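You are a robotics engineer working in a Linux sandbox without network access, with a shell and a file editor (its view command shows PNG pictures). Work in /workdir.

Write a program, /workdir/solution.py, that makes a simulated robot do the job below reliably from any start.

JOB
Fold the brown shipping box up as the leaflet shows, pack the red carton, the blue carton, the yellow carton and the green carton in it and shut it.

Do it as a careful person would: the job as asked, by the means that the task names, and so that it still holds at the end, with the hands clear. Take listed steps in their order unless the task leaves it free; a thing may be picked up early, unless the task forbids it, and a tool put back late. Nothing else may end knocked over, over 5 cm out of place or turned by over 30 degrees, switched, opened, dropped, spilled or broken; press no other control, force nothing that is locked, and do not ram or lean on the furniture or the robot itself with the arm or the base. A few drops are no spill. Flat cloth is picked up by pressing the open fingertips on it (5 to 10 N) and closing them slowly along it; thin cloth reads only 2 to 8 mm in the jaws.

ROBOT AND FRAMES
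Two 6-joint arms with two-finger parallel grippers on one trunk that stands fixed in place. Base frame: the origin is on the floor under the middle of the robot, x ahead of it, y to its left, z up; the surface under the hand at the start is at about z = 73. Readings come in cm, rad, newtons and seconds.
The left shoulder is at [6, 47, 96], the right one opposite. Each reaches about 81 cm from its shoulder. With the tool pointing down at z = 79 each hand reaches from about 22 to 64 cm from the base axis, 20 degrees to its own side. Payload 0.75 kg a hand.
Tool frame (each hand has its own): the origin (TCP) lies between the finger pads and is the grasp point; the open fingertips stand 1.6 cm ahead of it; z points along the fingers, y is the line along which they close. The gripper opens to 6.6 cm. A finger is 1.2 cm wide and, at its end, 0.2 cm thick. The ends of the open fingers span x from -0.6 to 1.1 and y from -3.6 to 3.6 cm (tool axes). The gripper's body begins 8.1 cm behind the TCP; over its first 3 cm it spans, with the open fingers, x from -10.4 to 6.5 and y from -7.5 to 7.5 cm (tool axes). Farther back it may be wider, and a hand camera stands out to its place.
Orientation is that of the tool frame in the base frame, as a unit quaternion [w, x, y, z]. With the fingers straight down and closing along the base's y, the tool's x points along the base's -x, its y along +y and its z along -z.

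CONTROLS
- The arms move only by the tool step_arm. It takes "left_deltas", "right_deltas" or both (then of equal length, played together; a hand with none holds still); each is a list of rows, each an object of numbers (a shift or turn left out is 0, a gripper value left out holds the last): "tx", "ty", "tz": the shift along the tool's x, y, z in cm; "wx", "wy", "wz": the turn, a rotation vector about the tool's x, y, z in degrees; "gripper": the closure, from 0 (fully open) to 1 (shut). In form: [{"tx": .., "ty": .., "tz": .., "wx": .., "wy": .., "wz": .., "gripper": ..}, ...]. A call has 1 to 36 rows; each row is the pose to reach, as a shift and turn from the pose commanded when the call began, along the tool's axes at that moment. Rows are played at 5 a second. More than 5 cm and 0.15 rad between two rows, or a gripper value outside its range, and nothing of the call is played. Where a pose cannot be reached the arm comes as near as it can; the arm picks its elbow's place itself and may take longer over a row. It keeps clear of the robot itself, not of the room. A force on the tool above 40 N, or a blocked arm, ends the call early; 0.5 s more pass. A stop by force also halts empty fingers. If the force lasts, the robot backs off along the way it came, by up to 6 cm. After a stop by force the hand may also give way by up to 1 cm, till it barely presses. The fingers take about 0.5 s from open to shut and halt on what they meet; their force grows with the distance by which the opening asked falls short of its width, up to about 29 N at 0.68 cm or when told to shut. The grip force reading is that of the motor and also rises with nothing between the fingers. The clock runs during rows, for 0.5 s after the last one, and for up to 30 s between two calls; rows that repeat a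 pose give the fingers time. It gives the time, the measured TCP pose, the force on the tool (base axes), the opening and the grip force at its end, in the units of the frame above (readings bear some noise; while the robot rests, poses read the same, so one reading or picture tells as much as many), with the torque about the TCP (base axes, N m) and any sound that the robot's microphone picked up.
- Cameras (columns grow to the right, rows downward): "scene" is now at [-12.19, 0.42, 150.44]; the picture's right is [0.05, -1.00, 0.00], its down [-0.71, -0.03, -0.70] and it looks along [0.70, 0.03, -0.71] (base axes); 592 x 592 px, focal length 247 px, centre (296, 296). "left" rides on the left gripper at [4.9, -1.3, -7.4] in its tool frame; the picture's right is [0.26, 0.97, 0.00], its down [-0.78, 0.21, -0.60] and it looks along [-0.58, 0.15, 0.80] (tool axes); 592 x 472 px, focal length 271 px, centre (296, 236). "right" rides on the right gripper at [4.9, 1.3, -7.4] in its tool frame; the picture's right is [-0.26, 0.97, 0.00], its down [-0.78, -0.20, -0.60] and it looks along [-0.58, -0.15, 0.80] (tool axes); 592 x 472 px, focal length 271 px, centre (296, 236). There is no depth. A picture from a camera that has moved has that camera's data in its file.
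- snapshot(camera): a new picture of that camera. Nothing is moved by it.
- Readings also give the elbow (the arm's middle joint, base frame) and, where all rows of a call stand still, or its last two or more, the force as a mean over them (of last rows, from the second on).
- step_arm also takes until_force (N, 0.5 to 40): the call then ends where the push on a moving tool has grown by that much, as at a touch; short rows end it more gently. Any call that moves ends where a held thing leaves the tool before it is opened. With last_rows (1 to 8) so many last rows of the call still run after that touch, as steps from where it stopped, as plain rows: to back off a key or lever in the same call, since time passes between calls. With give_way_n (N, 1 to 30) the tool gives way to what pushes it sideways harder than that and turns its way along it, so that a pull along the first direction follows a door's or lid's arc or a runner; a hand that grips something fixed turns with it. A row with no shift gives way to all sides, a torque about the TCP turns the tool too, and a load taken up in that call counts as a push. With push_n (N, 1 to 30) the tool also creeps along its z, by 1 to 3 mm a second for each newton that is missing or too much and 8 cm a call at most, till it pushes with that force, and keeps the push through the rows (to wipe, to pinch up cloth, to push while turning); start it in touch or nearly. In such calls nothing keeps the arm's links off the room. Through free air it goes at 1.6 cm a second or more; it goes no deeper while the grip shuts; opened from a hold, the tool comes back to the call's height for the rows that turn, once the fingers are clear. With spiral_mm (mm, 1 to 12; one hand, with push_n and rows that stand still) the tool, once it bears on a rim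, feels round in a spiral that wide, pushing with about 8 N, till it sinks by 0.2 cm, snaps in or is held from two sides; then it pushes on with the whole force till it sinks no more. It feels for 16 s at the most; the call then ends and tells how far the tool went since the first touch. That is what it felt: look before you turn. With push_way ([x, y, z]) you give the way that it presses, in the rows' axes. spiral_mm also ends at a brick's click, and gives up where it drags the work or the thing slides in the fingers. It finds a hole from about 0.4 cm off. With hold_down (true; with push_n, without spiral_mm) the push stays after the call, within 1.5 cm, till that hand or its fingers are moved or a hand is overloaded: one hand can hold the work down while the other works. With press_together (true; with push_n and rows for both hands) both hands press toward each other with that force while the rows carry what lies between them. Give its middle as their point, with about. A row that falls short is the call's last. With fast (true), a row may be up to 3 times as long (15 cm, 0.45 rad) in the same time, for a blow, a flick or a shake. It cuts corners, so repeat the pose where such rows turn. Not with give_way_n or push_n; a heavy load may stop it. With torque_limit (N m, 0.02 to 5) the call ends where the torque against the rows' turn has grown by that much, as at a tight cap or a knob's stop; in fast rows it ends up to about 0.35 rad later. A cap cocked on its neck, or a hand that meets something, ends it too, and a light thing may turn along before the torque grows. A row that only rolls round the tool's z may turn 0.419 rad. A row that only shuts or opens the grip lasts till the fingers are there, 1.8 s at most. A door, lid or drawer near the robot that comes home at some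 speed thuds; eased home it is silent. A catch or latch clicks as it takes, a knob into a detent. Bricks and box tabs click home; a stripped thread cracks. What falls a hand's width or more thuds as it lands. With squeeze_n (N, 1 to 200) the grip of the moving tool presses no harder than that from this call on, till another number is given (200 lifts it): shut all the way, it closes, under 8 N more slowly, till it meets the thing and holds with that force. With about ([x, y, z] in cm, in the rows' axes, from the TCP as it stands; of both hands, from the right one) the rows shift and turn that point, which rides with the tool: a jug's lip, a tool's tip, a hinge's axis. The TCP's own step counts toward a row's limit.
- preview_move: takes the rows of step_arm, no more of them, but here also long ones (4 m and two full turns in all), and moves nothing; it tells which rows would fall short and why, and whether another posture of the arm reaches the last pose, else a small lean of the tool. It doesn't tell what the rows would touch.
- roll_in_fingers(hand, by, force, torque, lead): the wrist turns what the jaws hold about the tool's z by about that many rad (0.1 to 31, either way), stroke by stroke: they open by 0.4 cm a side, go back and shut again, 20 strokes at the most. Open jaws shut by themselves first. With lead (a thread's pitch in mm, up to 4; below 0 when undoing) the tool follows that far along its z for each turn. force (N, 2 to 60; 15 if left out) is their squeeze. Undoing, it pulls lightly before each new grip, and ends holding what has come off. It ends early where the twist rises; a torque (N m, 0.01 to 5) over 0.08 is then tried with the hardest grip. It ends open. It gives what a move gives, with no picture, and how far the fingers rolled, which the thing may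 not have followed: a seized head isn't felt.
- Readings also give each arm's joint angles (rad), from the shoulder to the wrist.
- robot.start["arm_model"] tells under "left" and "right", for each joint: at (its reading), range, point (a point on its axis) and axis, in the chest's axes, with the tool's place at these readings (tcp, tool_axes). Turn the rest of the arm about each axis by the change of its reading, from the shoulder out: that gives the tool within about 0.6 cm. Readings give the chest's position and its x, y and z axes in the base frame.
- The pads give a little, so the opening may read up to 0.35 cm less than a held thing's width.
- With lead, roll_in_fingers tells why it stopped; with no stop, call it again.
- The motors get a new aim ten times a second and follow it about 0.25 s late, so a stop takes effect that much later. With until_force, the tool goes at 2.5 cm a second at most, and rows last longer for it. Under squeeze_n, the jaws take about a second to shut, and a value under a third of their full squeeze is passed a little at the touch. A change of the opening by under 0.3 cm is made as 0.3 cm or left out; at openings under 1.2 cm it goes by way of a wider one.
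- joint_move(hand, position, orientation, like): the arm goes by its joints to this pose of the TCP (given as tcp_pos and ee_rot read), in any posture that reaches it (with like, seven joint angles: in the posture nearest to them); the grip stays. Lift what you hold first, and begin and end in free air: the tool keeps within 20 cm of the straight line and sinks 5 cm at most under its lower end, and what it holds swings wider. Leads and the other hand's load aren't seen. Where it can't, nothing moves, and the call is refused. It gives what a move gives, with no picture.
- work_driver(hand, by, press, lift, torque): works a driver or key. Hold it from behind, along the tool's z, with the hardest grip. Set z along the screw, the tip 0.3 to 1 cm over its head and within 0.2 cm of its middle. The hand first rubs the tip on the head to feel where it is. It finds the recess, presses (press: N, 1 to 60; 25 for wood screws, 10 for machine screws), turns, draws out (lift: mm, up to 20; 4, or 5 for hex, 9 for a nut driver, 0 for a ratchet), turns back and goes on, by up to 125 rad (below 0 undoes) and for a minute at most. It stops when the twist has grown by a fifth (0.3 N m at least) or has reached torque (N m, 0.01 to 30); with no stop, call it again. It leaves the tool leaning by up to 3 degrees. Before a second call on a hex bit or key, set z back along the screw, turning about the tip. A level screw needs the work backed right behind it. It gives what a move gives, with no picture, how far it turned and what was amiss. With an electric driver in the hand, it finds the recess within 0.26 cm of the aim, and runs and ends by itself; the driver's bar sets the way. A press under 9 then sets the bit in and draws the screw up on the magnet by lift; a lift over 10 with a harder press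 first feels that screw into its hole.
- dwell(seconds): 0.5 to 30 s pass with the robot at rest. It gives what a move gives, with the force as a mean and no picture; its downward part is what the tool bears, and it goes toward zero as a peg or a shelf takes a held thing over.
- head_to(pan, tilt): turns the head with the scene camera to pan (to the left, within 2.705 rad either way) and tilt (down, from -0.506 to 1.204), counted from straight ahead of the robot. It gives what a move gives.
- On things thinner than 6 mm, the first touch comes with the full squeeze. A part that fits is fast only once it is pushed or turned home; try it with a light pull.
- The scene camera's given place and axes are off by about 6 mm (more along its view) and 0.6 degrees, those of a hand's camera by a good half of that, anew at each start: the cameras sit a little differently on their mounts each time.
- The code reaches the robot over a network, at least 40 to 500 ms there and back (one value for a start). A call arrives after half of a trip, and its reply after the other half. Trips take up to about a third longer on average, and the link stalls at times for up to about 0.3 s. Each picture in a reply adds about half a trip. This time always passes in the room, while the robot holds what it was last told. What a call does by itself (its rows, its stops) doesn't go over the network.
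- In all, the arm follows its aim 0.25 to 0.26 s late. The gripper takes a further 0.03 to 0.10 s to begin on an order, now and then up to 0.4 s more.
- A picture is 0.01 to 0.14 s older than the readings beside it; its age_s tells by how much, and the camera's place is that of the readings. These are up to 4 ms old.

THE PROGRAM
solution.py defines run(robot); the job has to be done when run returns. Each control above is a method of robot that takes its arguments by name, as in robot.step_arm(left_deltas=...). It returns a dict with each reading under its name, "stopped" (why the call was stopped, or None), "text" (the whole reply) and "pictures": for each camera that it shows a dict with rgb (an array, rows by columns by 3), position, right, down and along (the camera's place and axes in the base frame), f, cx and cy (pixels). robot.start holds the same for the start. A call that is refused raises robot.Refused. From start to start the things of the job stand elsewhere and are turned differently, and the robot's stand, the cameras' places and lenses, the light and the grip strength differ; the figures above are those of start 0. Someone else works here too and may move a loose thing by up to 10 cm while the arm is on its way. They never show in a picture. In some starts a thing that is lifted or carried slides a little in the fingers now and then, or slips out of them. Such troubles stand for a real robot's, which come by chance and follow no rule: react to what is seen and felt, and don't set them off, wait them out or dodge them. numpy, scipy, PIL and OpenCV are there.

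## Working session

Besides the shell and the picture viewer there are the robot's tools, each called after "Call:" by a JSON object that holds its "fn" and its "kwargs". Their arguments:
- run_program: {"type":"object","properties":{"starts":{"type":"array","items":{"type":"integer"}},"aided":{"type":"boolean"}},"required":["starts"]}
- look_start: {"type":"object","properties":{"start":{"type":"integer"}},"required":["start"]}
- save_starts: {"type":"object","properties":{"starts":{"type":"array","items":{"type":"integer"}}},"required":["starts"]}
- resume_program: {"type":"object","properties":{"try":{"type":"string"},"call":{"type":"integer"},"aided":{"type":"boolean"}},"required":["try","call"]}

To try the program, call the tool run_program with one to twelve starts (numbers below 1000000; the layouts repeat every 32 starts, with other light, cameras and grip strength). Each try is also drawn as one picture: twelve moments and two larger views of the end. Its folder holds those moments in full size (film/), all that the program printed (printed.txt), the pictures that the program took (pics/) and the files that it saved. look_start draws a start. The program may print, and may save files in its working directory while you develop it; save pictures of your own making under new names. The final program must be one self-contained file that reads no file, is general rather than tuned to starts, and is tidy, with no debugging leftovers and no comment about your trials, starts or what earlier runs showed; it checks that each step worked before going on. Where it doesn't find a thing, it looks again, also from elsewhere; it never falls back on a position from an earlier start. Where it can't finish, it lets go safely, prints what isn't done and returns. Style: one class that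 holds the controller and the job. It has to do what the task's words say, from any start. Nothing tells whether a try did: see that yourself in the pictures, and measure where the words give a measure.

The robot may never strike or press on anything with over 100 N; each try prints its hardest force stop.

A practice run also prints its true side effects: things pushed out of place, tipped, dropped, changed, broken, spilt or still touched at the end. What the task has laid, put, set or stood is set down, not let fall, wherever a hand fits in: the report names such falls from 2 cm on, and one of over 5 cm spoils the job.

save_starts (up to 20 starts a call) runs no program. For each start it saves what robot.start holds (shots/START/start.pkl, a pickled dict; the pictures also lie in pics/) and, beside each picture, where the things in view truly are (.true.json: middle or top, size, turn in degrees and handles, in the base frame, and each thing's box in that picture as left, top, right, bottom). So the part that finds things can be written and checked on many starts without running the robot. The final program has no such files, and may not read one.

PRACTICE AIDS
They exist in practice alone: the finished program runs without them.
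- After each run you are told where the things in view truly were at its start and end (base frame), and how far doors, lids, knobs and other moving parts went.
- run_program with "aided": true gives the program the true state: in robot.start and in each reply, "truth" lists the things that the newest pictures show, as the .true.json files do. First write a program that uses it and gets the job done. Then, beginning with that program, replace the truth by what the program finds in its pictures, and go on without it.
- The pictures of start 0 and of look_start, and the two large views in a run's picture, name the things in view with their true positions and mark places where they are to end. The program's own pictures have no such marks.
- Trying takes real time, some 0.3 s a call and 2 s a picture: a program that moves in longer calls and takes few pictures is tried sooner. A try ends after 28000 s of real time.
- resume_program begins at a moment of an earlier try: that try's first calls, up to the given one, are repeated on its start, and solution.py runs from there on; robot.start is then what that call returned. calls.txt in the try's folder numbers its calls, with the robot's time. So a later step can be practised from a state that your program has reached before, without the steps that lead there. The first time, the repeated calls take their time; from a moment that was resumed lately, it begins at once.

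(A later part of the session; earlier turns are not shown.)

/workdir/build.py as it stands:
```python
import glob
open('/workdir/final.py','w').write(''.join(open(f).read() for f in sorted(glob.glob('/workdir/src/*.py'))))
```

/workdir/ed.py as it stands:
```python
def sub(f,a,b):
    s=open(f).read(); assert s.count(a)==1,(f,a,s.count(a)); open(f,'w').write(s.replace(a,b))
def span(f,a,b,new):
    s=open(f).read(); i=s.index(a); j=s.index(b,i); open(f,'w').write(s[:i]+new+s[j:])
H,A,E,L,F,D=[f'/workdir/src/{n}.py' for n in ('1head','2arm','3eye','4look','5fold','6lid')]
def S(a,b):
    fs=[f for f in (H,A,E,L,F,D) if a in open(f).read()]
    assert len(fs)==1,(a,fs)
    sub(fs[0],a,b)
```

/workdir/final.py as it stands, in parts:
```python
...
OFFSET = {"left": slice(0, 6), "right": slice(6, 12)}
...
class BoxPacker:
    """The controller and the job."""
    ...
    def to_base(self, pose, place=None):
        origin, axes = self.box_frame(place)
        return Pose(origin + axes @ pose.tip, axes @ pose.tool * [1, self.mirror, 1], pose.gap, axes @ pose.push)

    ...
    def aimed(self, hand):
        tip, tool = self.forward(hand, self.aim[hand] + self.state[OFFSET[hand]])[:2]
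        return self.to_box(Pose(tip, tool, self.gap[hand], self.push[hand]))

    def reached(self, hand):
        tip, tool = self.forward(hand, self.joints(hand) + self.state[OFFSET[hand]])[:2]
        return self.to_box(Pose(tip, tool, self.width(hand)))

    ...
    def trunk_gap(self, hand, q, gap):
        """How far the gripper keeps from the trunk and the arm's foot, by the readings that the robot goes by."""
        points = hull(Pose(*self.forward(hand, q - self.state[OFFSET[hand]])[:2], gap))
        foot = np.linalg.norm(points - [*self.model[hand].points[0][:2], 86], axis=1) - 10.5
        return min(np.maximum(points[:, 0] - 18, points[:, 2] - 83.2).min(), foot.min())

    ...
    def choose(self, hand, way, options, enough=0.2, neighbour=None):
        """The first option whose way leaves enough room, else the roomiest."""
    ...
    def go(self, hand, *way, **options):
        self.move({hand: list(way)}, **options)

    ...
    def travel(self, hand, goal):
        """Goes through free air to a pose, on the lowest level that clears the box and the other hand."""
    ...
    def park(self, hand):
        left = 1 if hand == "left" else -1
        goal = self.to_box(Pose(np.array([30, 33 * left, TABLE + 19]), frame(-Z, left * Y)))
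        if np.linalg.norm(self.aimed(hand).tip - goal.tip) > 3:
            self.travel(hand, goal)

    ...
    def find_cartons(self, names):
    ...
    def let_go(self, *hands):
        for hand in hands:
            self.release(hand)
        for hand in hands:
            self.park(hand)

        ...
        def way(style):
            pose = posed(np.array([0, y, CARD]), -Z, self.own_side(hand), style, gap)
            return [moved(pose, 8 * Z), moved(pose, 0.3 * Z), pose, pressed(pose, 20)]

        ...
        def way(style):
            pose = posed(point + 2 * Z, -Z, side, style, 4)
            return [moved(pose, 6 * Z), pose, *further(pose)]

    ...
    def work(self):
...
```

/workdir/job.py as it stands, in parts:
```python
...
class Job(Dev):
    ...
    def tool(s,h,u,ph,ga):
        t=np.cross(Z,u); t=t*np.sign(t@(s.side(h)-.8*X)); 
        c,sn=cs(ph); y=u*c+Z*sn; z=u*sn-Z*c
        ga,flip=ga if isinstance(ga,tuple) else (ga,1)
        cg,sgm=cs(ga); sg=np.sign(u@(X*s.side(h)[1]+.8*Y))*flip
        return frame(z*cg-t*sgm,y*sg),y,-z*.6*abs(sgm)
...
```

View /workdir/v.png

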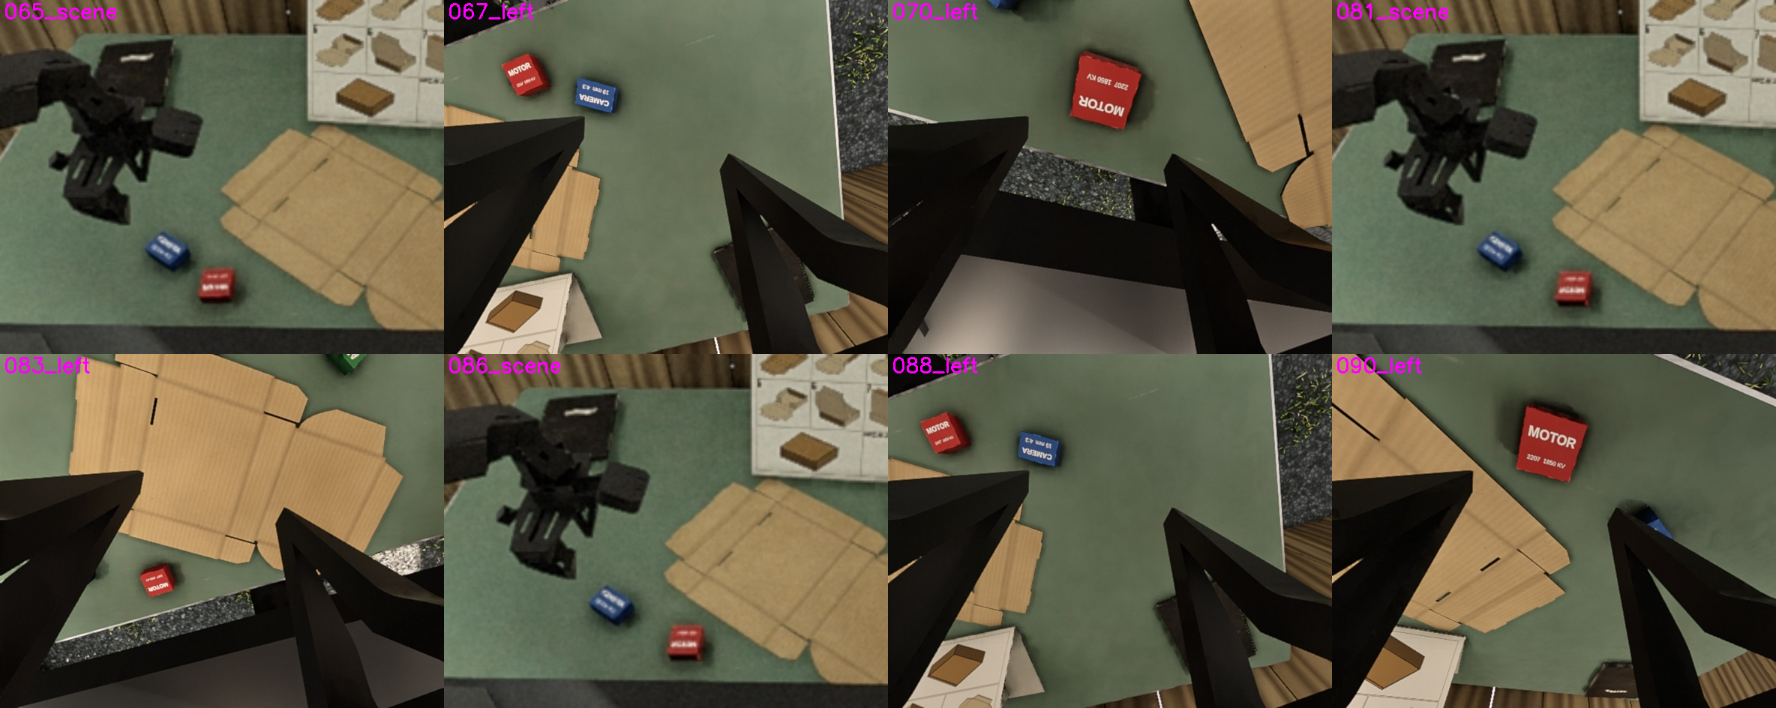

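```bash
cd /workdir; cat sol.sh; sed -n 1005,1052p final.py; sed -n 1745,1800p final.py
cat > dbg_stub.py <<'E'


class Logged(BoxPacker):
    def ask(self, control, **a):
        r = BoxPacker.ask(self, control, **a)
        self.n = getattr(self, "n", 0) + 1
        if control == "step_arm" and "left_deltas" in a and self.n > 45:
            with np.printoptions(precision=2, suppress=True):
                self.reading = r
                p = self.to_base(self.reached("left")); q = self.to_base(self.aimed("left"))
                print(self.n, r["time"], len(a["left_deltas"]), "F", r["left_contact_force"], "T", r["left_ft_torque"], "w", r["left_gripper_width"], "tip", p.tip, "aim", q.tip, "z", p.tool[:, 2], "x", p.tool[:, 0], "q", r["left_joint angles"], "elbow", r["left_elbow"], "gap", round(self.trunk_gap("left", self.aim["left"] + self.state[OFFSET["left"]], self.gap["left"]), 2))
                if r["stopped"] or "short" in r["text"]:
                    print(r["text"])
                    print(self.state[OFFSET["left"]] * 57.3)
                    self.robot.snapshot(camera="scene"); self.robot.snapshot(camera="left")
        return r

    def stages(self):
        return BoxPacker.stages(self)[:2]


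def run(robot):
    Logged(robot).work()
E
```

```text
#!/bin/bash
cd /workdir; python3 build.py
printf "import sys; sys.path.insert(0,'/workdir')\nimport wrap\ndef run(robot): wrap.run(robot,$1)\n" > solution.py
                    missing -= self.note_cartons(self.snap(hand), missing, 0.66)
                    self.park(hand)
        if missing:
            raise RuntimeError(f"the {missing.pop()} carton is not seen")

    # Steps that are checked and repeated

    def until(self, aim, done, step, *creases, tries=4):
        """Repeats a step until its aim is seen to be reached; after trouble, lets go and looks again first."""
        upset = False
        for tries_left in range(tries, -1, -1):
            try:
                if upset:
                    self.recover(*creases)
                upset = False
                if done():
                    return
                if tries_left:
                    step()
            except RuntimeError as trouble:
                print(f"{aim}: {trouble}")
                upset = True
        raise RuntimeError(f"{aim} did not succeed")

    def recover(self, *creases):
        self.let_go(*HANDS)
        self.observe("scene", span=16)
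        self.survey(self.fore, *creases, y=4)
        self.park(self.fore)

    def release(self, hand):
        """Takes the load off a hand, opens it and draws it back."""
        pose = pressed(self.aimed(hand), 0)
        self.holding.pop(hand, None)
        if pose.tip[2] < 7 or pose.gap < 4:
            unloaded, pose = pose, pose._replace(gap=max(4, pose.gap))
            self.go(hand, unloaded, pose, pose, squeeze_n=200)
            ways = [[pose, moved(pose, 6 * unit(Z - share * pose.tool[:, 2]))] for share in (1, 0, 5)]
            self.go(hand, max(ways, key=lambda way: min(0, self.room(hand, way)))[1])

    def let_go(self, *hands):
        for hand in hands:
            self.release(hand)
        for hand in hands:
            self.park(hand)

    # Holding and moving the box


    # The job

    def fold_side_walls(self):
        self.raise_side_wall("near wall", FLAT_SPOT, partial(self.start_near_wall, cycle((-1.7, -2.3, -1.2))))
        self.raise_side_wall("far wall", WALL_SPOT, self.start_far_wall)

    def fold_ears(self):
        for name in EARS:
            self.until(f"folding the {name}", lambda: self.angle(name) > 70, partial(self.twist_ear, name), name)

    def fold_lid_panels(self):
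        for name in FOLD_SPOTS:
            self.until(f"folding the {name}", lambda: self.angle(name) > 45, partial(self.fold_in_air, name),
                       "back", "lid", name)
        for name in ("near wing", "far wing"):
            self.until(f"bending the {name} in", lambda: self.angle(name) > 85, partial(self.overfold_wing, name),
                       "back", "lid", name)

    def shut(self):
        self.until("shutting the lid", lambda: self.slope() > 174,
                   lambda: self.stand_lid_up() if self.slope() < 52 else self.tuck_lid(), "back", "lid", tries=6)

    def stages(self):
        return [("making room", self.make_room), ("raising the side walls", self.fold_side_walls),
                ("folding the ears in", self.fold_ears), ("rolling the front wall", self.close_front),
                ("folding the wings and the flap", self.fold_lid_panels), ("packing the cartons", self.pack),
                ("shutting the lid", self.shut)]

    def work(self):
        stages = self.stages()
        try:
            self.calibrate()
            while stages:
                name, stage = stages[0]
                finished = []
                self.until(name, lambda: finished, lambda: finished.append(stage()), tries=2)
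                stages.pop(0)
            print("The box is folded, packed and shut.")
        except RuntimeError as trouble:
            print(f"Stopped, as {trouble}. Not done: {', '.join(name for name, _ in stages)}.")
        for hand in HANDS:
            try:
                self.let_go(hand)
            except RuntimeError as trouble:
                print(f"The {hand} hand could not be cleared away: {trouble}.")


def run(robot):
    BoxPacker(robot).work()
```

```bash
cd /workdir; sed -i 's/\[:2\]$/[:1]/' dbg_stub.py; printf "import sys\nsys.path.insert(0,'/workdir')\nfrom final import *\n" > solution.py; cat dbg_stub.py >> solution.py; tail -8 solution.py
```

```text
        return r

    def stages(self):
        return BoxPacker.stages(self)[:1]


def run(robot):
    Logged(robot).work()
```

Call:
{"fn": "run_program", "kwargs": {"starts": [131], "aided": true}}

```text
start 131: the program ran to its end; ended at 184 s after 78 calls; force stops 0; side effects: none; picture: runs/094_start131/film.png
truly, at the start (base frame, cm): brown shipping box middle [44.2, 9.6, 73.1], turned 146.0 degrees; red carton middle [28.1, 25.9, 74.2], turned 93.0 degrees; brown shipping box inside top [44.1, 9.5, 73.3], turned 146.0 degrees; blue carton middle [33.9, 35.0, 74.2], turned -121.0 degrees; yellow carton middle [31.0, -33.3, 73.9], turned 157.0 degrees; green carton middle [53.1, -13.5, 74.1], turned 34.0 degrees; brown shipping box right front ear middle [40.1, 25.2, 73.1], turned to -0.0 degrees (shut 90.0, open 0.0); brown shipping box right side middle [34.2, 16.3, 73.1], turned to 0.0 degrees (shut 90.0, open 0.0); brown shipping box front wall middle [50.1, 18.4, 73.1], turned to -0.0 degrees (shut 90.0, open 0.0); brown shipping box wall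 top middle [51.6, 20.7, 73.1], turned to -0.0 degrees (shut 90.0, open 0.0); brown shipping box inner wall middle [53.1, 22.9, 73.1], turned to 0.0 degrees (shut 90.0, open 0.0); brown shipping box right back ear middle [28.3, 7.6, 73.1], turned to 0.0 degrees (shut 90.0, open 0.0); brown shipping box lid middle [32.7, -7.5, 73.1], turned to 0.0 degrees (shut 90.0, open 0.0); brown shipping box right lid wing middle [23.4, -1.7, 73.1], turned to 0.0 degrees (shut 90.0, open 0.0); brown shipping box lid flap middle [27.4, -15.5, 73.1], turned to 0.0 degrees (shut 90.0, open 0.0); brown shipping box back wall middle [38.3, 0.8, 73.1], turned to -0.0 degrees (shut 90.0, open 0.0)
truly, at the end (base frame, cm): brown shipping box middle [44.2, 9.6, 73.1], turned 146.0 degrees; red carton middle [46.3, 38.0, 74.2], turned 94.0 degrees; brown shipping box inside top [44.1, 9.5, 73.3], turned 146.0 degrees; blue carton middle [33.9, 35.0, 74.2], turned -121.0 degrees; yellow carton middle [34.0, -42.3, 73.9], turned 159.0 degrees; green carton middle [46.0, -46.2, 74.1], turned 34.0 degrees; brown shipping box right front ear middle [40.1, 25.2, 73.1], turned to -0.0 degrees (shut 90.0, open 0.0); brown shipping box right side middle [34.2, 16.3, 73.1], turned to 0.0 degrees (shut 90.0, open 0.0); brown shipping box lid flap middle [27.4, -15.5, 73.1], turned to 0.0 degrees (shut 90.0, open 0.0); brown shipping box left lid wing middle [41.7, -13.9, 73.1], turned to 0.0 degrees (shut 90.0, open 0.0); brown shipping box front wall middle [50.1, 18.4, 73.1], turned to -0.0 degrees (shut 90.0, open 0.0); brown shipping box wall top middle [51.6, 20.7, 73.1], turned to -0.0 degrees (shut 90.0, open 0.0); brown shipping box right back ear middle [28.3, 7.6, 73.1], turned to 0.0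 degrees (shut 90.0, open 0.0); brown shipping box inner wall middle [53.1, 22.9, 73.1], turned to 0.0 degrees (shut 90.0, open 0.0); brown shipping box lid middle [32.7, -7.5, 73.1], turned to 0.0 degrees (shut 90.0, open 0.0); brown shipping box right lid wing middle [23.4, -1.7, 73.1], turned to 0.0 degrees (shut 90.0, open 0.0)
truly, parts that move: brown shipping box right front ear turns from 90 (shut) to 0 (open) degrees: -0 at the start, -0 to -0 on the way, -0 at the end; brown shipping box right side turns from 90 (shut) to 0 (open) degrees: 0 at the start, 0 to 0 on the way, 0 at the end; brown shipping box front wall turns from 90 (shut) to 0 (open) degrees: -0 at the start, -0 to -0 on the way, -0 at the end; brown shipping box wall top turns from 90 (shut) to 0 (open) degrees: -0 at the start, -0 to -0 on the way, -0 at the end; brown shipping box inner wall turns from 90 (shut) to 0 (open) degrees: 0 at the start, 0 to 0 on the way, 0 at the end; brown shipping box right back ear turns from 90 (shut) to 0 (open) degrees: 0 at the start, 0 to 0 on the way, 0 at the end; brown shipping box lid turns from 90 (shut) to 0 (open) degrees: 0 at the start, 0 to 0 on the way, 0 at the end; brown shipping box right lid wing turns from 90 (shut) to 0 (open) degrees: 0 at the start, 0 to 0 on the way, 0 at the end
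im [40.97 43.77 98.91] z [-0.34  0.11 -0.93] x [-0.78  0.51  0.35] q [0.136, 0.26, 0.0, 1.447, -0.063, 1.801, -0.387] elbow [19.29, 45.2, 123.49] gap 20.51
52 132.9 19 F [4.5, -3.7, -1.6] T [0.04, 0.12, 0.02] w 6.6 tip [28.12 26.05 82.61] aim [28.23 26.13 82.8 ] z [-0.  0. -1.] x [ 1.    0.07 -0.  ] q [0.766, 0.099, 0.0, 2.238, 0.003, 0.813, -2.267] elbow [12.39, 40.81, 125.28] gap 7.1
54 134.9 2 F [3.8, -3.1, -1.7] T [0.06, 0.12, 0.01] w 6.6 tip [27.96 26.   82.72] aim [28.01 26.03 82.8 ] z [-0. -0. -1.] x [ 1.    0.06 -0.  ] q [0.771, 0.091, 0.0, 2.244, 0.003, 0.81, -2.271] elbow [12.19, 41.01, 125.31] gap 7.03
55 136.8 5 F [1.2, -0.2, 2.3] T [0.06, 0.08, -0.02] w 6.6 tip [27.77 25.89 73.76] aim [28.01 26.03 73.8 ] z [-0. -0. -1.] x [ 1.    0.05 -0.  ] q [0.777, 0.36, 0.0, 2.29, 0.007, 0.494, -2.274] elbow [17.51, 35.7, 122.02] gap 1.8
56 138.9 1 F [0.8, 0.1, 4.6] T [0.02, -0.01, -0.02] w 4.32 tip [27.78 25.88 73.67] aim [28.01 26.03 73.8 ] z [-0. -0. -1.] x [ 1.    0.05 -0.  ] q [0.777, 0.363, 0.0, 2.29, 0.007, 0.49, -2.274] elbow [17.6, 35.62, 121.88] gap 1.8
57 140.2 2 F [-1.3, 0.0, -4.3] T [-0.03, -0.09, -0.02] w 4.32 tip [27.78 26.03 76.67] aim [28.01 26.03 77.  ] z [-0.  0. -1.] x [ 1.    0.06 -0.  ] q [0.775, 0.264, 0.0, 2.288, 0.002, 0.595, -2.269] elbow [15.71, 37.51, 123.41] gap 5.03
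58 144.7 18 F [-5.6, 1.0, 1.4] T [-0.09, -0.07, 0.06] w 4.32 tip [45.96 38.   77.03] aim [46. 38. 77.] z [-0. -0. -1.] x [ 1.    0.07 -0.  ] q [0.223, 0.485, 0.0, 1.855, 0.002, 0.806, -2.805] elbow [24.79, 42.71, 119.7] gap 17.1
59 145.9 2 F [1.0, -0.1, 0.5] T [0.01, 0.11, 0.05] w 4.32 tip [46.01 37.99 73.91] aim [46.  38.  73.8] z [ 0. -0. -1.] x [1.   0.07 0.  ] q [0.223, 0.559, 0.0, 1.861, 0.002, 0.721, -2.805] elbow [26.41, 42.39, 118.31] gap 17.13
60 147.3 1 F [-0.8, -0.6, 0.5] T [-0.02, -0.05, -0.01] w 6.6 tip [45.9  38.01 73.69] aim [46.  38.  73.8] z [-0. -0. -1.] x [ 1.    0.07 -0.  ] q [0.223, 0.564, 0.0, 1.862, 0.002, 0.719, -2.805] elbow [26.49, 42.3, 118.21] gap 17.13
61 149.2 5 F [0.7, -0.2, -2.3] T [-0.01, -0.13, 0.0] w 6.6 tip [46.07 38.08 82.61] aim [46.  38.  82.8] z [-0. -0. -1.] x [ 1.    0.07 -0.  ] q [0.22, 0.368, 0.0, 1.819, 0.003, 0.958, -2.81] elbow [22.0, 43.4, 121.89] gap 17.06
63 153.1 12 F [4.3, -2.8, -0.8] T [-0.12, -0.08, 0.0] w 6.6 tip [29.92 32.89 91.89] aim [30. 33. 92.] z [-0.01  0.   -1.  ] x [-0.  1.  0.] q [0.543, -0.159, 0.0, 2.169, 0.003, 1.143, -0.983] elbow [6.99, 46.38, 126.61] gap 9.15
The box is folded, packed and shut.
```

```bash
cd /workdir; cp final_090.py solution.py; ls runs | tail -2
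```

```text
093_start158
094_start131
```

```bash
cd /workdir; cat > solution.py <<'E'
def run(robot):
    print({k: v for k, v in robot.start.items() if k not in ("pictures", "arm_model", "truth", "text") and not k.startswith("right")})
    print(robot.start["text"][:900])
    robot.snapshot(camera="scene"); robot.snapshot(camera="left")
E
```

```text
(no output)
```

Call:
{"fn": "resume_program", "kwargs": {"try": "093_start131", "call": 56}}

```text
start 131: the program ran to its end; ended at 143 s after 2 calls; force stops 0; side effects: boxed motor is still touched; picture: runs/095_start131/film.png
truly, at the start (base frame, cm): brown shipping box middle [44.2, 9.6, 73.1], turned 146.0 degrees; red carton middle [28.1, 25.9, 74.2], turned 93.0 degrees; brown shipping box inside top [44.1, 9.5, 73.3], turned 146.0 degrees; blue carton middle [33.9, 35.0, 74.2], turned -121.0 degrees; yellow carton middle [31.0, -33.3, 73.9], turned 157.0 degrees; green carton middle [53.1, -13.5, 74.1], turned 34.0 degrees; brown shipping box right front ear middle [40.1, 25.2, 73.1], turned to -0.0 degrees (shut 90.0, open 0.0); brown shipping box right side middle [34.2, 16.3, 73.1], turned to 0.0 degrees (shut 90.0, open 0.0); brown shipping box front wall middle [50.1, 18.4, 73.1], turned to -0.0 degrees (shut 90.0, open 0.0); brown shipping box wall top middle [51.6, 20.7, 73.1], turned to -0.0 degrees (shut 90.0, open 0.0); brown shipping box inner wall middle [53.1, 22.9, 73.1], turned to 0.0 degrees (shut 90.0, open 0.0); brown shipping box right back ear middle [28.3, 7.6, 73.1], turned to 0.0 degrees (shut 90.0, open 0.0); brown shipping box lid middle [32.7, -7.5, 73.1], turned to 0.0 degrees (shut 90.0, open 0.0); brown shipping box right lid wing middle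 [23.4, -1.7, 73.1], turned to 0.0 degrees (shut 90.0, open 0.0); brown shipping box lid flap middle [27.4, -15.5, 73.1], turned to 0.0 degrees (shut 90.0, open 0.0); brown shipping box back wall middle [38.3, 0.8, 73.1], turned to -0.0 degrees (shut 90.0, open 0.0)
truly, at the end (base frame, cm): brown shipping box middle [44.2, 9.6, 73.1], turned 146.0 degrees; red carton middle [27.4, 23.2, 74.2], turned 91.0 degrees; brown shipping box inside top [44.1, 9.5, 73.3], turned 146.0 degrees; blue carton middle [33.9, 35.0, 74.2], turned -121.0 degrees; yellow carton middle [33.8, -42.3, 73.9], turned 158.0 degrees; green carton middle [53.1, -13.5, 74.1], turned 34.0 degrees; brown shipping box right side middle [34.2, 16.3, 73.1], turned to 0.0 degrees (shut 90.0, open 0.0); brown shipping box right front ear middle [40.1, 25.2, 73.1], turned to -0.0 degrees (shut 90.0, open 0.0); brown shipping box right back ear middle [28.3, 7.6, 73.1], turned to 0.0 degrees (shut 90.0, open 0.0); brown shipping box front wall middle [50.1, 18.4, 73.1], turned to -0.0 degrees (shut 90.0, open 0.0); brown shipping box wall top middle [51.6, 20.7, 73.1], turned to -0.0 degrees (shut 90.0, open 0.0); brown shipping box inner wall middle [53.1, 22.9, 73.1], turned to 0.0 degrees (shut 90.0, open 0.0); brown shipping box back wall middle [38.3, 0.8, 73.1], turned to -0.0 degrees (shut 90.0, open 0.0); brown shipping box right lid wing middle [23.4, -1.7, 73.1], turned to 0.0 degrees (shut 90.0, open 0.0); brown shipping box lid flap middle [27.4, -15.5, 73.1], turned to 0.0 degrees (shut 90.0, open 0.0); brown shipping box left lid wing middle [41.7, -13.9, 73.1], turned to 0.0 degrees (shut 90.0, open 0.0)
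truly, parts that move: brown shipping box right front ear turns from 90 (shut) to 0 (open) degrees: -0 at the start, -0 to -0 on the way, -0 at the end; brown shipping box right side turns from 90 (shut) to 0 (open) degrees: 0 at the start, 0 to 0 on the way, 0 at the end; brown shipping box front wall turns from 90 (shut) to 0 (open) degrees: -0 at the start, -0 to -0 on the way, -0 at the end; brown shipping box wall top turns from 90 (shut) to 0 (open) degrees: -0 at the start, -0 to -0 on the way, -0 at the end; brown shipping box inner wall turns from 90 (shut) to 0 (open) degrees: 0 at the start, 0 to 0 on the way, 0 at the end; brown shipping box right back ear turns from 90 (shut) to 0 (open) degrees: 0 at the start, 0 to 0 on the way, 0 at the end; brown shipping box lid turns from 90 (shut) to 0 (open) degrees: 0 at the start, 0 to 0 on the way, 0 at the end; brown shipping box right lid wing turns from 90 (shut) to 0 (open) degrees: 0 at the start, 0 to 0 on the way, 0 at the end
{'stopped': None, 'time': 141.6, 'left_tcp_pos': [28.48, 24.62, 76.84], 'left_ee_rot': [0.023, 0.998, 0.05, 0.019], 'left_contact_force': [-1.5, -2.8, 35.3], 'left_mean force': [-2.83, -3.36, 30.47], 'left_ft_torque': [-0.43, -0.08, 0.02], 'left_gripper_width': 1.25, 'left_finger_force': 11.3, 'left_joint angles': [0.782, 0.323, 0.0, 2.281, 0.005, 0.478, -2.267], 'left_elbow': [16.81, 36.3, 122.6], "left joints allow a turn about the tool's z of": [0.698, -5.236], 'chest position': [-0.04, -0.05, 95.99], 'chest axes': [[1.0, 0.0, 0.0004], [0.0, 1.0, 0.0003], [-0.0004, -0.0003, 1.0]], 'head pan, tilt': [0.024, 0.827]}
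time: 141.6
left_tcp_pos: [28.48, 24.62, 76.84]
left_ee_rot: [0.023, 0.998, 0.05, 0.019]
left_contact_force: [-1.5, -2.8, 35.3]
left_mean force: [-2.83, -3.36, 30.47]
left_ft_torque: [-0.43, -0.08, 0.02]
left_gripper_width: 1.25
left_finger_force: 11.3
left_joint angles: [0.782, 0.323, 0.0, 2.281, 0.005, 0.478, -2.267]
left_elbow: [16.81, 36.3, 122.6]
right_tcp_pos: [30.13, -33.11, 94.01]
right_ee_rot: [0.006, 0.711, -0.703, 0.026]
right_contact_force: [1.4, 0.2, -1.2]
right_mean force: [1.72, 0.97, -1.24]
right_ft_torque: [0.02, -0.03, -0.01]
right_gripper_width: 6.58
right_finger_force: 0.1
right_joint angles: [0.56, -0.176, 0.0, 2.18, -0.059, 1.138, -0.998]
right_elbow: [6.5, -46.69, 126.61]
left joints allow a turn about the tool's z of: [0.698, -5.236]
chest position: [-0.04, -0.05, 95.99]
chest axes: [[1.0, 0.0, 0.0004], [0.0, 1.0, 0.0003], [-0.0004, -0.0003, 1.0]]
head pan, tilt:
```

```bash
cd /workdir; cp final_090.py solution.py; d=runs/$(ls runs | tail -1); echo $d; ls $d/pics
```

```text
runs/095_start131
076_scene.json
076_scene.png
077_left.json
077_left.png
```

```bash
cd /workdir; cat > solution.py <<'E'
def run(robot):
    print({k: v for k, v in robot.start.items() if k.startswith("left") or k in ("time", "stopped")})
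    robot.snapshot(camera="left")
E
```

```text
(no output)
```

Call:
{"fn": "resume_program", "kwargs": {"try": "093_start131", "call": 54}}

```text
start 131: the program ran to its end; ended at 135 s after 1 calls; force stops 0; side effects: none; picture: runs/096_start131/film.png
truly, at the start (base frame, cm): brown shipping box middle [44.2, 9.6, 73.1], turned 146.0 degrees; red carton middle [28.1, 25.9, 74.2], turned 93.0 degrees; brown shipping box inside top [44.1, 9.5, 73.3], turned 146.0 degrees; blue carton middle [33.9, 35.0, 74.2], turned -121.0 degrees; yellow carton middle [31.0, -33.3, 73.9], turned 157.0 degrees; green carton middle [53.1, -13.5, 74.1], turned 34.0 degrees; brown shipping box right front ear middle [40.1, 25.2, 73.1], turned to -0.0 degrees (shut 90.0, open 0.0); brown shipping box right side middle [34.2, 16.3, 73.1], turned to 0.0 degrees (shut 90.0, open 0.0); brown shipping box front wall middle [50.1, 18.4, 73.1], turned to -0.0 degrees (shut 90.0, open 0.0); brown shipping box wall top middle [51.6, 20.7, 73.1], turned to -0.0 degrees (shut 90.0, open 0.0); brown shipping box inner wall middle [53.1, 22.9, 73.1], turned to 0.0 degrees (shut 90.0, open 0.0); brown shipping box right back ear middle [28.3, 7.6, 73.1], turned to 0.0 degrees (shut 90.0, open 0.0); brown shipping box lid middle [32.7, -7.5, 73.1], turned to 0.0 degrees (shut 90.0, open 0.0); brown shipping box right lid wing middle [23.4, -1.7, 73.1], turned to 0.0 degrees (shut 90.0, open 0.0); brown shipping box lid flap middle [27.4, -15.5, 73.1], turned to 0.0 degrees (shut 90.0, open 0.0); brown shipping box back wall middle [38.3, 0.8, 73.1], turned to -0.0 degrees (shut 90.0, open 0.0)
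truly, at the end (base frame, cm): brown shipping box middle [44.2, 9.6, 73.1], turned 146.0 degrees; red carton middle [28.1, 25.9, 74.2], turned 93.0 degrees; brown shipping box inside top [44.1, 9.5, 73.3], turned 146.0 degrees; blue carton middle [33.9, 35.0, 74.2], turned -121.0 degrees; yellow carton middle [33.8, -42.3, 73.9], turned 158.0 degrees; green carton middle [53.1, -13.5, 74.1], turned 34.0 degrees; brown shipping box right side middle [34.2, 16.3, 73.1], turned to 0.0 degrees (shut 90.0, open 0.0); brown shipping box right front ear middle [40.1, 25.2, 73.1], turned to -0.0 degrees (shut 90.0, open 0.0); brown shipping box right back ear middle [28.3, 7.6, 73.1], turned to 0.0 degrees (shut 90.0, open 0.0); brown shipping box front wall middle [50.1, 18.4, 73.1], turned to -0.0 degrees (shut 90.0, open 0.0); brown shipping box wall top middle [51.6, 20.7, 73.1], turned to -0.0 degrees (shut 90.0, open 0.0); brown shipping box lid flap middle [27.4, -15.5, 73.1], turned to 0.0 degrees (shut 90.0, open 0.0); brown shipping box inner wall middle [53.1, 22.9, 73.1], turned to 0.0 degrees (shut 90.0, open 0.0); brown shipping box back wall middle [38.3, 0.8, 73.1], turned to -0.0 degrees (shut 90.0, open 0.0); brown shipping box right lid wing middle [23.4, -1.7, 73.1], turned to 0.0 degrees (shut 90.0, open 0.0); brown shipping box left lid wing middle [41.7, -13.9, 73.1], turned to 0.0 degrees (shut 90.0, open 0.0)
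truly, parts that move: brown shipping box right front ear turns from 90 (shut) to 0 (open) degrees: -0 at the start, -0 to -0 on the way, -0 at the end; brown shipping box right side turns from 90 (shut) to 0 (open) degrees: 0 at the start, 0 to 0 on the way, 0 at the end; brown shipping box front wall turns from 90 (shut) to 0 (open) degrees: -0 at the start, -0 to -0 on the way, -0 at the end; brown shipping box wall top turns from 90 (shut) to 0 (open) degrees: -0 at the start, -0 to -0 on the way, -0 at the end; brown shipping box inner wall turns from 90 (shut) to 0 (open) degrees: 0 at the start, 0 to 0 on the way, 0 at the end; brown shipping box right back ear turns from 90 (shut) to 0 (open) degrees: 0 at the start, 0 to 0 on the way, 0 at the end; brown shipping box lid turns from 90 (shut) to 0 (open) degrees: 0 at the start, 0 to 0 on the way, 0 at the end; brown shipping box right lid wing turns from 90 (shut) to 0 (open) degrees: 0 at the start, 0 to 0 on the way, 0 at the end
{'stopped': None, 'time': 133.9, 'left_tcp_pos': [27.72, 25.91, 84.54], 'left_ee_rot': [0.0, 0.999, 0.052, -0.002], 'left_contact_force': [-1.9, 1.1, -1.6], 'left_ft_torque': [-0.05, -0.03, 0.07], 'left_gripper_width': 6.6, 'left_finger_force': 0.1, 'left_joint angles': [0.77, 0.093, 0.0, 2.244, 0.003, 0.808, -2.271], 'left_elbow': [12.2, 40.91, 125.29], "left joints allow a turn about the tool's z of": [0.698, -5.236]}
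```

Call:
{"fn": "resume_program", "kwargs": {"try": "093_start131", "call": 55}}

```text
start 131: the program ran to its end; ended at 136 s after 1 calls; force stops 0; side effects: boxed motor is still touched; picture: runs/097_start131/film.png
truly, at the start (base frame, cm): brown shipping box middle [44.2, 9.6, 73.1], turned 146.0 degrees; red carton middle [28.1, 25.9, 74.2], turned 93.0 degrees; brown shipping box inside top [44.1, 9.5, 73.3], turned 146.0 degrees; blue carton middle [33.9, 35.0, 74.2], turned -121.0 degrees; yellow carton middle [31.0, -33.3, 73.9], turned 157.0 degrees; green carton middle [53.1, -13.5, 74.1], turned 34.0 degrees; brown shipping box right front ear middle [40.1, 25.2, 73.1], turned to -0.0 degrees (shut 90.0, open 0.0); brown shipping box right side middle [34.2, 16.3, 73.1], turned to 0.0 degrees (shut 90.0, open 0.0); brown shipping box front wall middle [50.1, 18.4, 73.1], turned to -0.0 degrees (shut 90.0, open 0.0); brown shipping box wall top middle [51.6, 20.7, 73.1], turned to -0.0 degrees (shut 90.0, open 0.0); brown shipping box inner wall middle [53.1, 22.9, 73.1], turned to 0.0 degrees (shut 90.0, open 0.0); brown shipping box right back ear middle [28.3, 7.6, 73.1], turned to 0.0 degrees (shut 90.0, open 0.0); brown shipping box lid middle [32.7, -7.5, 73.1], turned to 0.0 degrees (shut 90.0, open 0.0); brown shipping box right lid wing middle [23.4, -1.7, 73.1], turned to 0.0 degrees (shut 90.0, open 0.0); brown shipping box lid flap middle [27.4, -15.5, 73.1], turned to 0.0 degrees (shut 90.0, open 0.0); brown shipping box back wall middle [38.3, 0.8, 73.1], turned to -0.0 degrees (shut 90.0, open 0.0)
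truly, at the end (base frame, cm): brown shipping box middle [44.2, 9.6, 73.1], turned 146.0 degrees; red carton middle [27.2, 21.3, 74.2], turned 91.0 degrees; brown shipping box inside top [44.1, 9.5, 73.3], turned 146.0 degrees; blue carton middle [33.9, 35.0, 74.2], turned -121.0 degrees; yellow carton middle [33.8, -42.3, 73.9], turned 158.0 degrees; green carton middle [53.1, -13.5, 74.1], turned 34.0 degrees; brown shipping box right side middle [34.2, 16.3, 73.1], turned to 0.0 degrees (shut 90.0, open 0.0); brown shipping box right front ear middle [40.1, 25.2, 73.1], turned to -0.0 degrees (shut 90.0, open 0.0); brown shipping box right back ear middle [28.3, 7.6, 73.1], turned to 0.0 degrees (shut 90.0, open 0.0); brown shipping box front wall middle [50.1, 18.4, 73.1], turned to -0.0 degrees (shut 90.0, open 0.0); brown shipping box wall top middle [51.6, 20.7, 73.1], turned to -0.0 degrees (shut 90.0, open 0.0); brown shipping box inner wall middle [53.1, 22.9, 73.1], turned to 0.0 degrees (shut 90.0, open 0.0); brown shipping box back wall middle [38.3, 0.8, 73.1], turned to -0.0 degrees (shut 90.0, open 0.0); brown shipping box lid flap middle [27.4, -15.5, 73.1], turned to 0.0 degrees (shut 90.0, open 0.0); brown shipping box right lid wing middle [23.4, -1.7, 73.1], turned to 0.0 degrees (shut 90.0, open 0.0); brown shipping box left lid wing middle [41.7, -13.9, 73.1], turned to 0.0 degrees (shut 90.0, open 0.0)
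truly, parts that move: brown shipping box right front ear turns from 90 (shut) to 0 (open) degrees: -0 at the start, -0 to -0 on the way, -0 at the end; brown shipping box right side turns from 90 (shut) to 0 (open) degrees: 0 at the start, 0 to 0 on the way, 0 at the end; brown shipping box front wall turns from 90 (shut) to 0 (open) degrees: -0 at the start, -0 to -0 on the way, -0 at the end; brown shipping box wall top turns from 90 (shut) to 0 (open) degrees: -0 at the start, -0 to -0 on the way, -0 at the end; brown shipping box inner wall turns from 90 (shut) to 0 (open) degrees: 0 at the start, 0 to 0 on the way, 0 at the end; brown shipping box right back ear turns from 90 (shut) to 0 (open) degrees: 0 at the start, 0 to 0 on the way, 0 at the end; brown shipping box lid turns from 90 (shut) to 0 (open) degrees: 0 at the start, 0 to 0 on the way, 0 at the end; brown shipping box right lid wing turns from 90 (shut) to 0 (open) degrees: 0 at the start, 0 to 0 on the way, 0 at the end
{'stopped': None, 'time': 135.8, 'left_tcp_pos': [28.16, 25.38, 76.8], 'left_ee_rot': [0.013, 0.999, 0.051, 0.008], 'left_contact_force': [-7.5, 7.1, 33.1], 'left_ft_torque': [-0.86, 0.11, -0.15], 'left_gripper_width': 6.5, 'left_finger_force': 0.1, 'left_joint angles': [0.771, 0.319, 0.0, 2.288, 0.007, 0.503, -2.278], 'left_elbow': [16.8, 36.51, 122.59], "left joints allow a turn about the tool's z of": [0.698, -5.236]}
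```

```bash
cd /workdir; cp final_090.py solution.py; ls runs/09[5-9]*/pics
```

```text
runs/095_start131/pics:
076_scene.json
076_scene.png
077_left.json
077_left.png

runs/096_start131/pics:
073_left.json
073_left.png

runs/097_start131/pics:
075_left.json
075_left.png
```

```bash
cd /workdir; python3 - <<'E'
from ed import *
S('''        if not seen or np.linalg.norm((self.cartons[name] - before)[:2]) > 4:
            self.park(hand)
            return self.find_cartons([name])
        poses = way(self.choose(hand, way, options, 0.15))
        self.travel(hand, poses[0])
        self.go(hand, poses[1])
        self.go(hand, poses[2], squeeze_n=16)
''','''        if not seen or np.linalg.norm((self.cartons[name] - before)[:2]) > 4:
            return look_again()
        poses = way(self.choose(hand, way, options, 0.15))
        self.travel(hand, poses[0])
        self.go(hand, poses[1])
        if self.is_held_up(hand):
            self.go(hand, poses[0])
            return look_again()
        self.go(hand, poses[2], squeeze_n=16)
''')
S('''                return self.park(hand)
        self.let_go(hand)
        self.find_cartons([name])
''','''                return self.park(hand)
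        look_again()
''')
S('''        options = [(hold, yaw) for hold in sorted(holds''','''        def look_again():
            self.let_go(hand)
            self.find_cartons([name])

        options = [(hold, yaw) for hold in sorted(holds''')
S('''    def move_carton(self''','''    def is_held_up(self, hand):
        """Whether the fingers bear on something above the depth that they were sent to."""
        return self.reached(hand).tip[2] > self.aimed(hand).tip[2] + 0.5 and self.reading[hand + "_contact_force"][2] > 9

    def move_carton(self''')
E
python3 build.py; awk 'length>120' final.py; diff final.py final_090.py; sed -n 660,880p final.py
```

```text
        return self.reached(hand).tip[2] > self.aimed(hand).tip[2] + 0.5 and self.reading[hand + "_contact_force"][2] > 9
1528,1531d1527
<     def is_held_up(self, hand):
<         """Whether the fingers bear on something above the depth that they were sent to."""
<         return self.reached(hand).tip[2] > self.aimed(hand).tip[2] + 0.5 and self.reading[hand + "_contact_force"][2] > 9
< 
1549,1552d1544
<         def look_again():
<             self.let_go(hand)
<             self.find_cartons([name])
< 
1559c1551,1552
<             return look_again()
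---
>             self.park(hand)
>             return self.find_cartons([name])
1563,1565d1555
<         if self.is_held_up(hand):
<             self.go(hand, poses[0])
<             return look_again()
1576c1566,1567
<         look_again()
---
>         self.let_go(hand)
>         self.find_cartons([name])
                    tangents.append((end - start) / length)
                    signs.append(sign)
        points, tangents, signs = np.array(points), np.array(tangents), np.array(signs)
        pixels, normals = self.normals(view, points, tangents)
        mask = self.cover(solids, view.project, shot.card.shape)
        free = ~self.sample(mask, pixels, normals, np.array([2, 3.5, 5])).any(1)
        free &= ((points - view.place) @ view.axes[:, 2] > 4) & (abs(pixels - shot.centre) < shot.centre - 3).all(1)
        return points[free], tangents[free], twists + view.twists, signs[free]

    def finger_outline(self, shot, view, state):
        tip, tool = self.forward(shot.name, shot.joints + state[OFFSET[shot.name]])[:2]
        points, tangents = [], []
        for side in (1, -1):
            corners = tip + ((FINGER_OUTLINE + shot.gap / 2 * Y) * [1, side, 1]) @ tool.T
            for start, end in zip(corners, corners[1:]):
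                points.extend(start + share * (end - start) for share in np.linspace(0.15, 0.85, 10))
                tangents.extend([unit(end - start) * -side] * 10)
        signs = np.zeros((len(points), len(state)))
        signs[:, MOUNT[shot.name]] = -1
        return np.array(points), np.array(tangents), view.twists, signs

    @staticmethod
    def normals(view, points, tangents):
        pixels = view.project(points)
        ahead = view.project(points + 0.01 * tangents) - pixels
        return pixels, ahead[:, ::-1] * [1, -1] / (np.linalg.norm(ahead, axis=1)[:, None] + 1e-9)

    @staticmethod
    def sample(image, pixels, normals, steps):
        grid = (pixels[:, None] + steps[:, None] * normals[:, None]).astype(np.float32)
        return cv2.remap(image, grid[..., 0], grid[..., 1], cv2.INTER_LINEAR)

    def edges(self, image, is_edge, pixels, normals, reach):
        """How far along each normal, within reach, the image steps down; NaN where it does not."""
        steps = np.arange(-np.ceil(reach.max()) - 4, reach.max() + 5, 0.5)
        line = self.sample(image, pixels, normals, steps)
        drop, steps = line[:, 4:-8] - line[:, 8:-4], steps[6:-6]
        merit = drop * is_edge(line[:, :-12], line[:, 12:]) * np.maximum(0, 1 - (steps / (reach[:, None] + 0.5)) ** 4)
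        best, rows = np.clip(merit.argmax(1), 1, len(steps) - 2), np.arange(len(line))
        before, peak, after = (drop[rows, best + k] for k in (-1, 0, 1))
        fine = np.clip((before - after) / np.minimum(before - 2 * peak + after, -1e-6) / 4, -0.5, 0.5)
        return np.where(merit.max(1) > 0, steps[best] + fine, np.nan)

    def conflict(self, shot, pixels, normals, over_table):
        """At how many points of an outline the picture shows no card at all, or the same card on both sides."""
        card, rgb = (self.sample(image, pixels, normals, np.array([-4, 4])) for image in (shot.card, shot.rgb))
        alike = (abs(rgb[:, 0] - rgb[:, 1]).max(1) < 0.15 * rgb[:, 0, 0]) & ~is_burnt_out(rgb).any(1)
        return int(((card.max(1) < -0.6) | (card.min(1) > 0.6) & alike & over_table).sum())

    def match(self, shot, state, outline, image, is_edge, reaches):
        """An iterated Kalman update that draws an outline onto the image's edges, starting from a guess."""
        prior = np.linalg.inv(self.spread)
        fit = SimpleNamespace(state=state, spread=self.spread, support=0, conflict=0)
        for limit in reaches:
            view = self.view(shot, fit.state)
            points, tangents, twists, signs = outline(shot, view, fit.state)
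            if len(points) < 5:
                break
            pixels, normals = self.normals(view, points, tangents)
            scale = shot.f / ((points - view.place) @ view.axes[:, 2])
            slope = np.c_[normals, -(normals * (pixels - shot.centre)).sum(1) / shot.f] @ view.axes.T * scale[:, None]
            jacobian = np.hstack([np.cross(points, slope), slope]) @ twists.T * signs
            doubt = np.sqrt((jacobian @ self.spread * jacobian).sum(1))
            reach = np.minimum(limit * scale, 4 * doubt) + 1.5
            offsets = self.edges(image, is_edge, pixels, normals, reach)
            found = ~np.isnan(offsets)
            jacobian, offsets, noise = jacobian[found], offsets[found], (0.2 + reach / 6)[found]
            step = np.zeros(len(state))
            for wide in (3, 2, 1, 1):
                weight = 1 / (1 + ((offsets - jacobian @ step) / (wide * noise)) ** 2) / (3 * noise) ** 2
                fit.spread = np.linalg.inv(prior + jacobian.T @ (jacobian * weight[:, None]))
                step = fit.spread @ (jacobian.T @ (weight * offsets) - prior @ (fit.state - self.state))
            fit.state = fit.state + step
            fit.support = int((abs(offsets - jacobian @ step) < 1.5 * noise).sum())
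            fit.conflict = self.conflict(shot, pixels, normals, is_over_table(ground(view.place, points)))
        return fit

    def accept(self, fit):
        self.state, self.spread = fit.state, (fit.spread + fit.spread.T) / 2
        self.state[JITTER], self.spread[JITTER], self.spread[:, JITTER] = 0, 0, 0
        self.loosen(JITTER, FIRST_DOUBT[JITTER])

    def loosen(self, where, doubt):
        added = np.zeros(len(self.state))
        added[where] = np.square(doubt)
        self.spread += np.diag(added)

    def expect(self, name, angle, doubt=6):
        """Sets what a crease's angle should be after it was worked on."""
        self.state[ANGLE[name]], self.spread[ANGLE[name]], self.spread[:, ANGLE[name]] = angle, 0, 0
        self.loosen(ANGLE[name], doubt)

    def match_fingers(self, shot):
        """Finds how a hand's camera sits on its mount from where it sees the fingertips."""
        fit = self.match(shot, self.state.copy(), self.finger_outline, -shot.rgb.mean(2),
                         lambda inside, outside: (inside > 0.6 * outside) & (inside > -110) & (inside > outside + 20),
                         (0.9, 0.6, 0.35, 0.2, 0.1, 0.05, 0.02))
        if fit.support >= 30:
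            self.accept(fit)

    def match_box(self, shot, state):
        return self.match(shot, state, self.box_outline, shot.card,
                          lambda inside, outside: (inside > 0.4) & (outside < -0.4),
                          (2.5, 1.6, 1, 0.6, 0.35, 0.2, 0.15))

    def search(self, shot, state, span, turns):
        """The place, within a span and these turns of a guess, where the box's silhouette covers the most card."""
        view, size = self.view(shot, state), 42
        centre = self.box_frame(state[PLACE])[0]
        steps = np.arange(-size - span, size + span + 1)
        grid = centre + np.dstack([*np.meshgrid(steps, steps), np.zeros((len(steps),) * 2)])
        pixels = view.project(grid).astype(np.float32)
        seen = cv2.remap(np.sign(shot.card) * (abs(shot.card) > 0.5), pixels[..., 0], pixels[..., 1], cv2.INTER_LINEAR)

        def shadow(corners):
            return (ground(view.place, corners) - centre)[:, :2] + size

        results = []
        for degrees in turns:
            guess = state.copy()
            guess[PLACE] += 0, 0, degrees
            mask = self.cover(self.solids(guess)[0], shadow, (2 * size + 1,) * 2)
            pattern = 2.0 * mask - cv2.dilate(mask, np.ones((7, 7)))
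            _, score, _, (x, y) = cv2.minMaxLoc(cv2.matchTemplate(seen, pattern.astype(np.float32), cv2.TM_CCORR))
            guess[PLACE] += x - span, self.mirror * (y - span), 0
            results.append((score, guess))
        return max(results, key=lambda result: result[0])

    def scan(self, shots, state, name):
        """The state with the angle of one crease at which the silhouette covers the most card."""
        views, results = [self.view(shot, state) for shot in shots], []
        for angle in [state[ANGLE[name]], *range(-36 if "ear" in name else 0, 112, 4)]:
            guess = state.copy()
            guess[ANGLE[name]] = angle
            solids = self.solids(guess)[0]
            area = sum(shot.card[self.cover(solids, view.project, shot.card.shape) > 0].sum()
                       * ((view.place[2] - TABLE) / shot.f) ** 2 for shot, view in zip(shots, views))
            results.append((area - abs(angle - state[ANGLE[name]]) / 30, guess))
        return max(results, key=lambda result: result[0])[1]

    # Looking for the box

    def viewing(self, hand, eye, target, toward):
        """The pose with the hand's camera at eye, mounted toward a direction, and the target clear of the fingers."""
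        (origin, axes), (place, mount) = self.box_frame(), self.mount[hand]
        tool = frame(axes @ np.subtract(target, eye), axes @ toward) @ frame(mount @ [0, -0.28, 1], X).T
        return self.to_box(Pose(origin + axes @ eye - tool @ place, tool))

    def take_view(self, hand, target, eye, towards=(-X, X)):
        """Brings the hand's camera as near to eye as it gets, turned some other way if need be."""
        home, own = self.to_box(Pose(self.model[hand].points[0], np.eye(3))).tip - eye, self.own_side(hand)
        poses = [self.viewing(hand, eye + nearer * unit(home * [0.3, 1, 0]), target, toward)
                 for turns in ((*towards, -own), (X, -X, own)) for nearer in (0, 5, 10, 15, 21) for toward in turns]
        self.travel(hand, self.choose(hand, lambda pose: [pose], poses, 0.1))

    @staticmethod
    def is_sound(fit):
        return fit.support >= 35 and fit.conflict <= 3 + 0.15 * fit.support

    def match_creases(self, shot, state, creases):
        """Fits the box where these creases may have any angle."""
        spread = self.spread.copy()
        for name in creases:
            state = self.scan([shot], state, name)
            self.loosen(ANGLE[name], 3 + abs(state[ANGLE[name]] - self.angle(name)))
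        fit, self.spread = self.match_box(shot, state), spread
        return fit

    def measure(self, shot, *creases, span=12):
        """Measures the box in a picture, with a search if it is not where expected; tells if it was found.

        A bend at the lid's crease looks much like one at the back wall's, so several are tried.
        """
        spread = self.spread.copy()
        bends = np.outer((0, 20, -20, 45, -45) if "lid" in creases else (0,), np.eye(len(spread))[ANGLE["lid"]])
        for searching in (False, True):
            state = self.state.copy()
            if searching:
                self.loosen(PLACE, np.array([0.4, 0.4, 1.2]) * span)
                state = self.search(shot, state, span, np.arange(-3, 3.1, 1 / 3) * span)[1]
            fits = [self.match_creases(shot, guess, creases) for guess in state + bends if guess[ANGLE["lid"]] > -12]
            fit = max(fits, key=lambda fit: fit.support - 2 * fit.conflict)
            if self.is_sound(fit):
                self.accept(fit)
                return True
        self.spread = spread
        return False

    def observe(self, camera, *creases, span=12):
        return self.measure(self.snap(camera), *creases, span=span)

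    def survey(self, hand, *creases, x=0, y=0):
        """Measures the box from above after it was touched, from elsewhere too if need be."""
        self.loosen(PLACE, (0.6, 0.6, 2))
        for name in set(CREASES) - set(self.locked):
            self.loosen(ANGLE[name], 1.8 if abs(self.angle(name)) > 5 else 0.3)
        eye = y * Y + 34 * Z + ("lid" in creases) * (12 * X + 6 * Y)
        for aside in (np.zeros(3), 7 * Y + 5 * Z, -7 * Y + 5 * Z):
            self.take_view(hand, x * X + y * Y, eye + aside)
            shot = self.snap(hand)
            if self.measure(shot, *creases):
                for name in set(creases) & set(SIDE_WALLS):
                    self.gauge_wall(shot, name)
                return
            self.park(hand)
            self.observe("scene", *creases, span=16)
        raise RuntimeError("the box is not seen")

    def gauge_wall(self, shot, name):
        """A low side wall takes a second view, as its edge hardly moves in the first; a steep one may bend its ears."""
        if self.angle(name) > 70:
            self.measure(shot, *(ear for ear in CREASES if PANELS[ear].parent == name))
        elif self.angle(name) < 55:
            self.take_view(shot.name, 5 * PANELS[name].out, 16 * X + 30 * Z)
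            shots = self.snap(shot.name), shot
            self.expect(name, self.scan(shots, self.state, name)[ANGLE[name]])
            for shot in shots:
                self.measure(shot)

    def approach(self, hand, way, options, enough=0.2, neighbour=None):
        """Chooses how to go about a way, travels to its first pose and checks from there that the box has stayed."""
```

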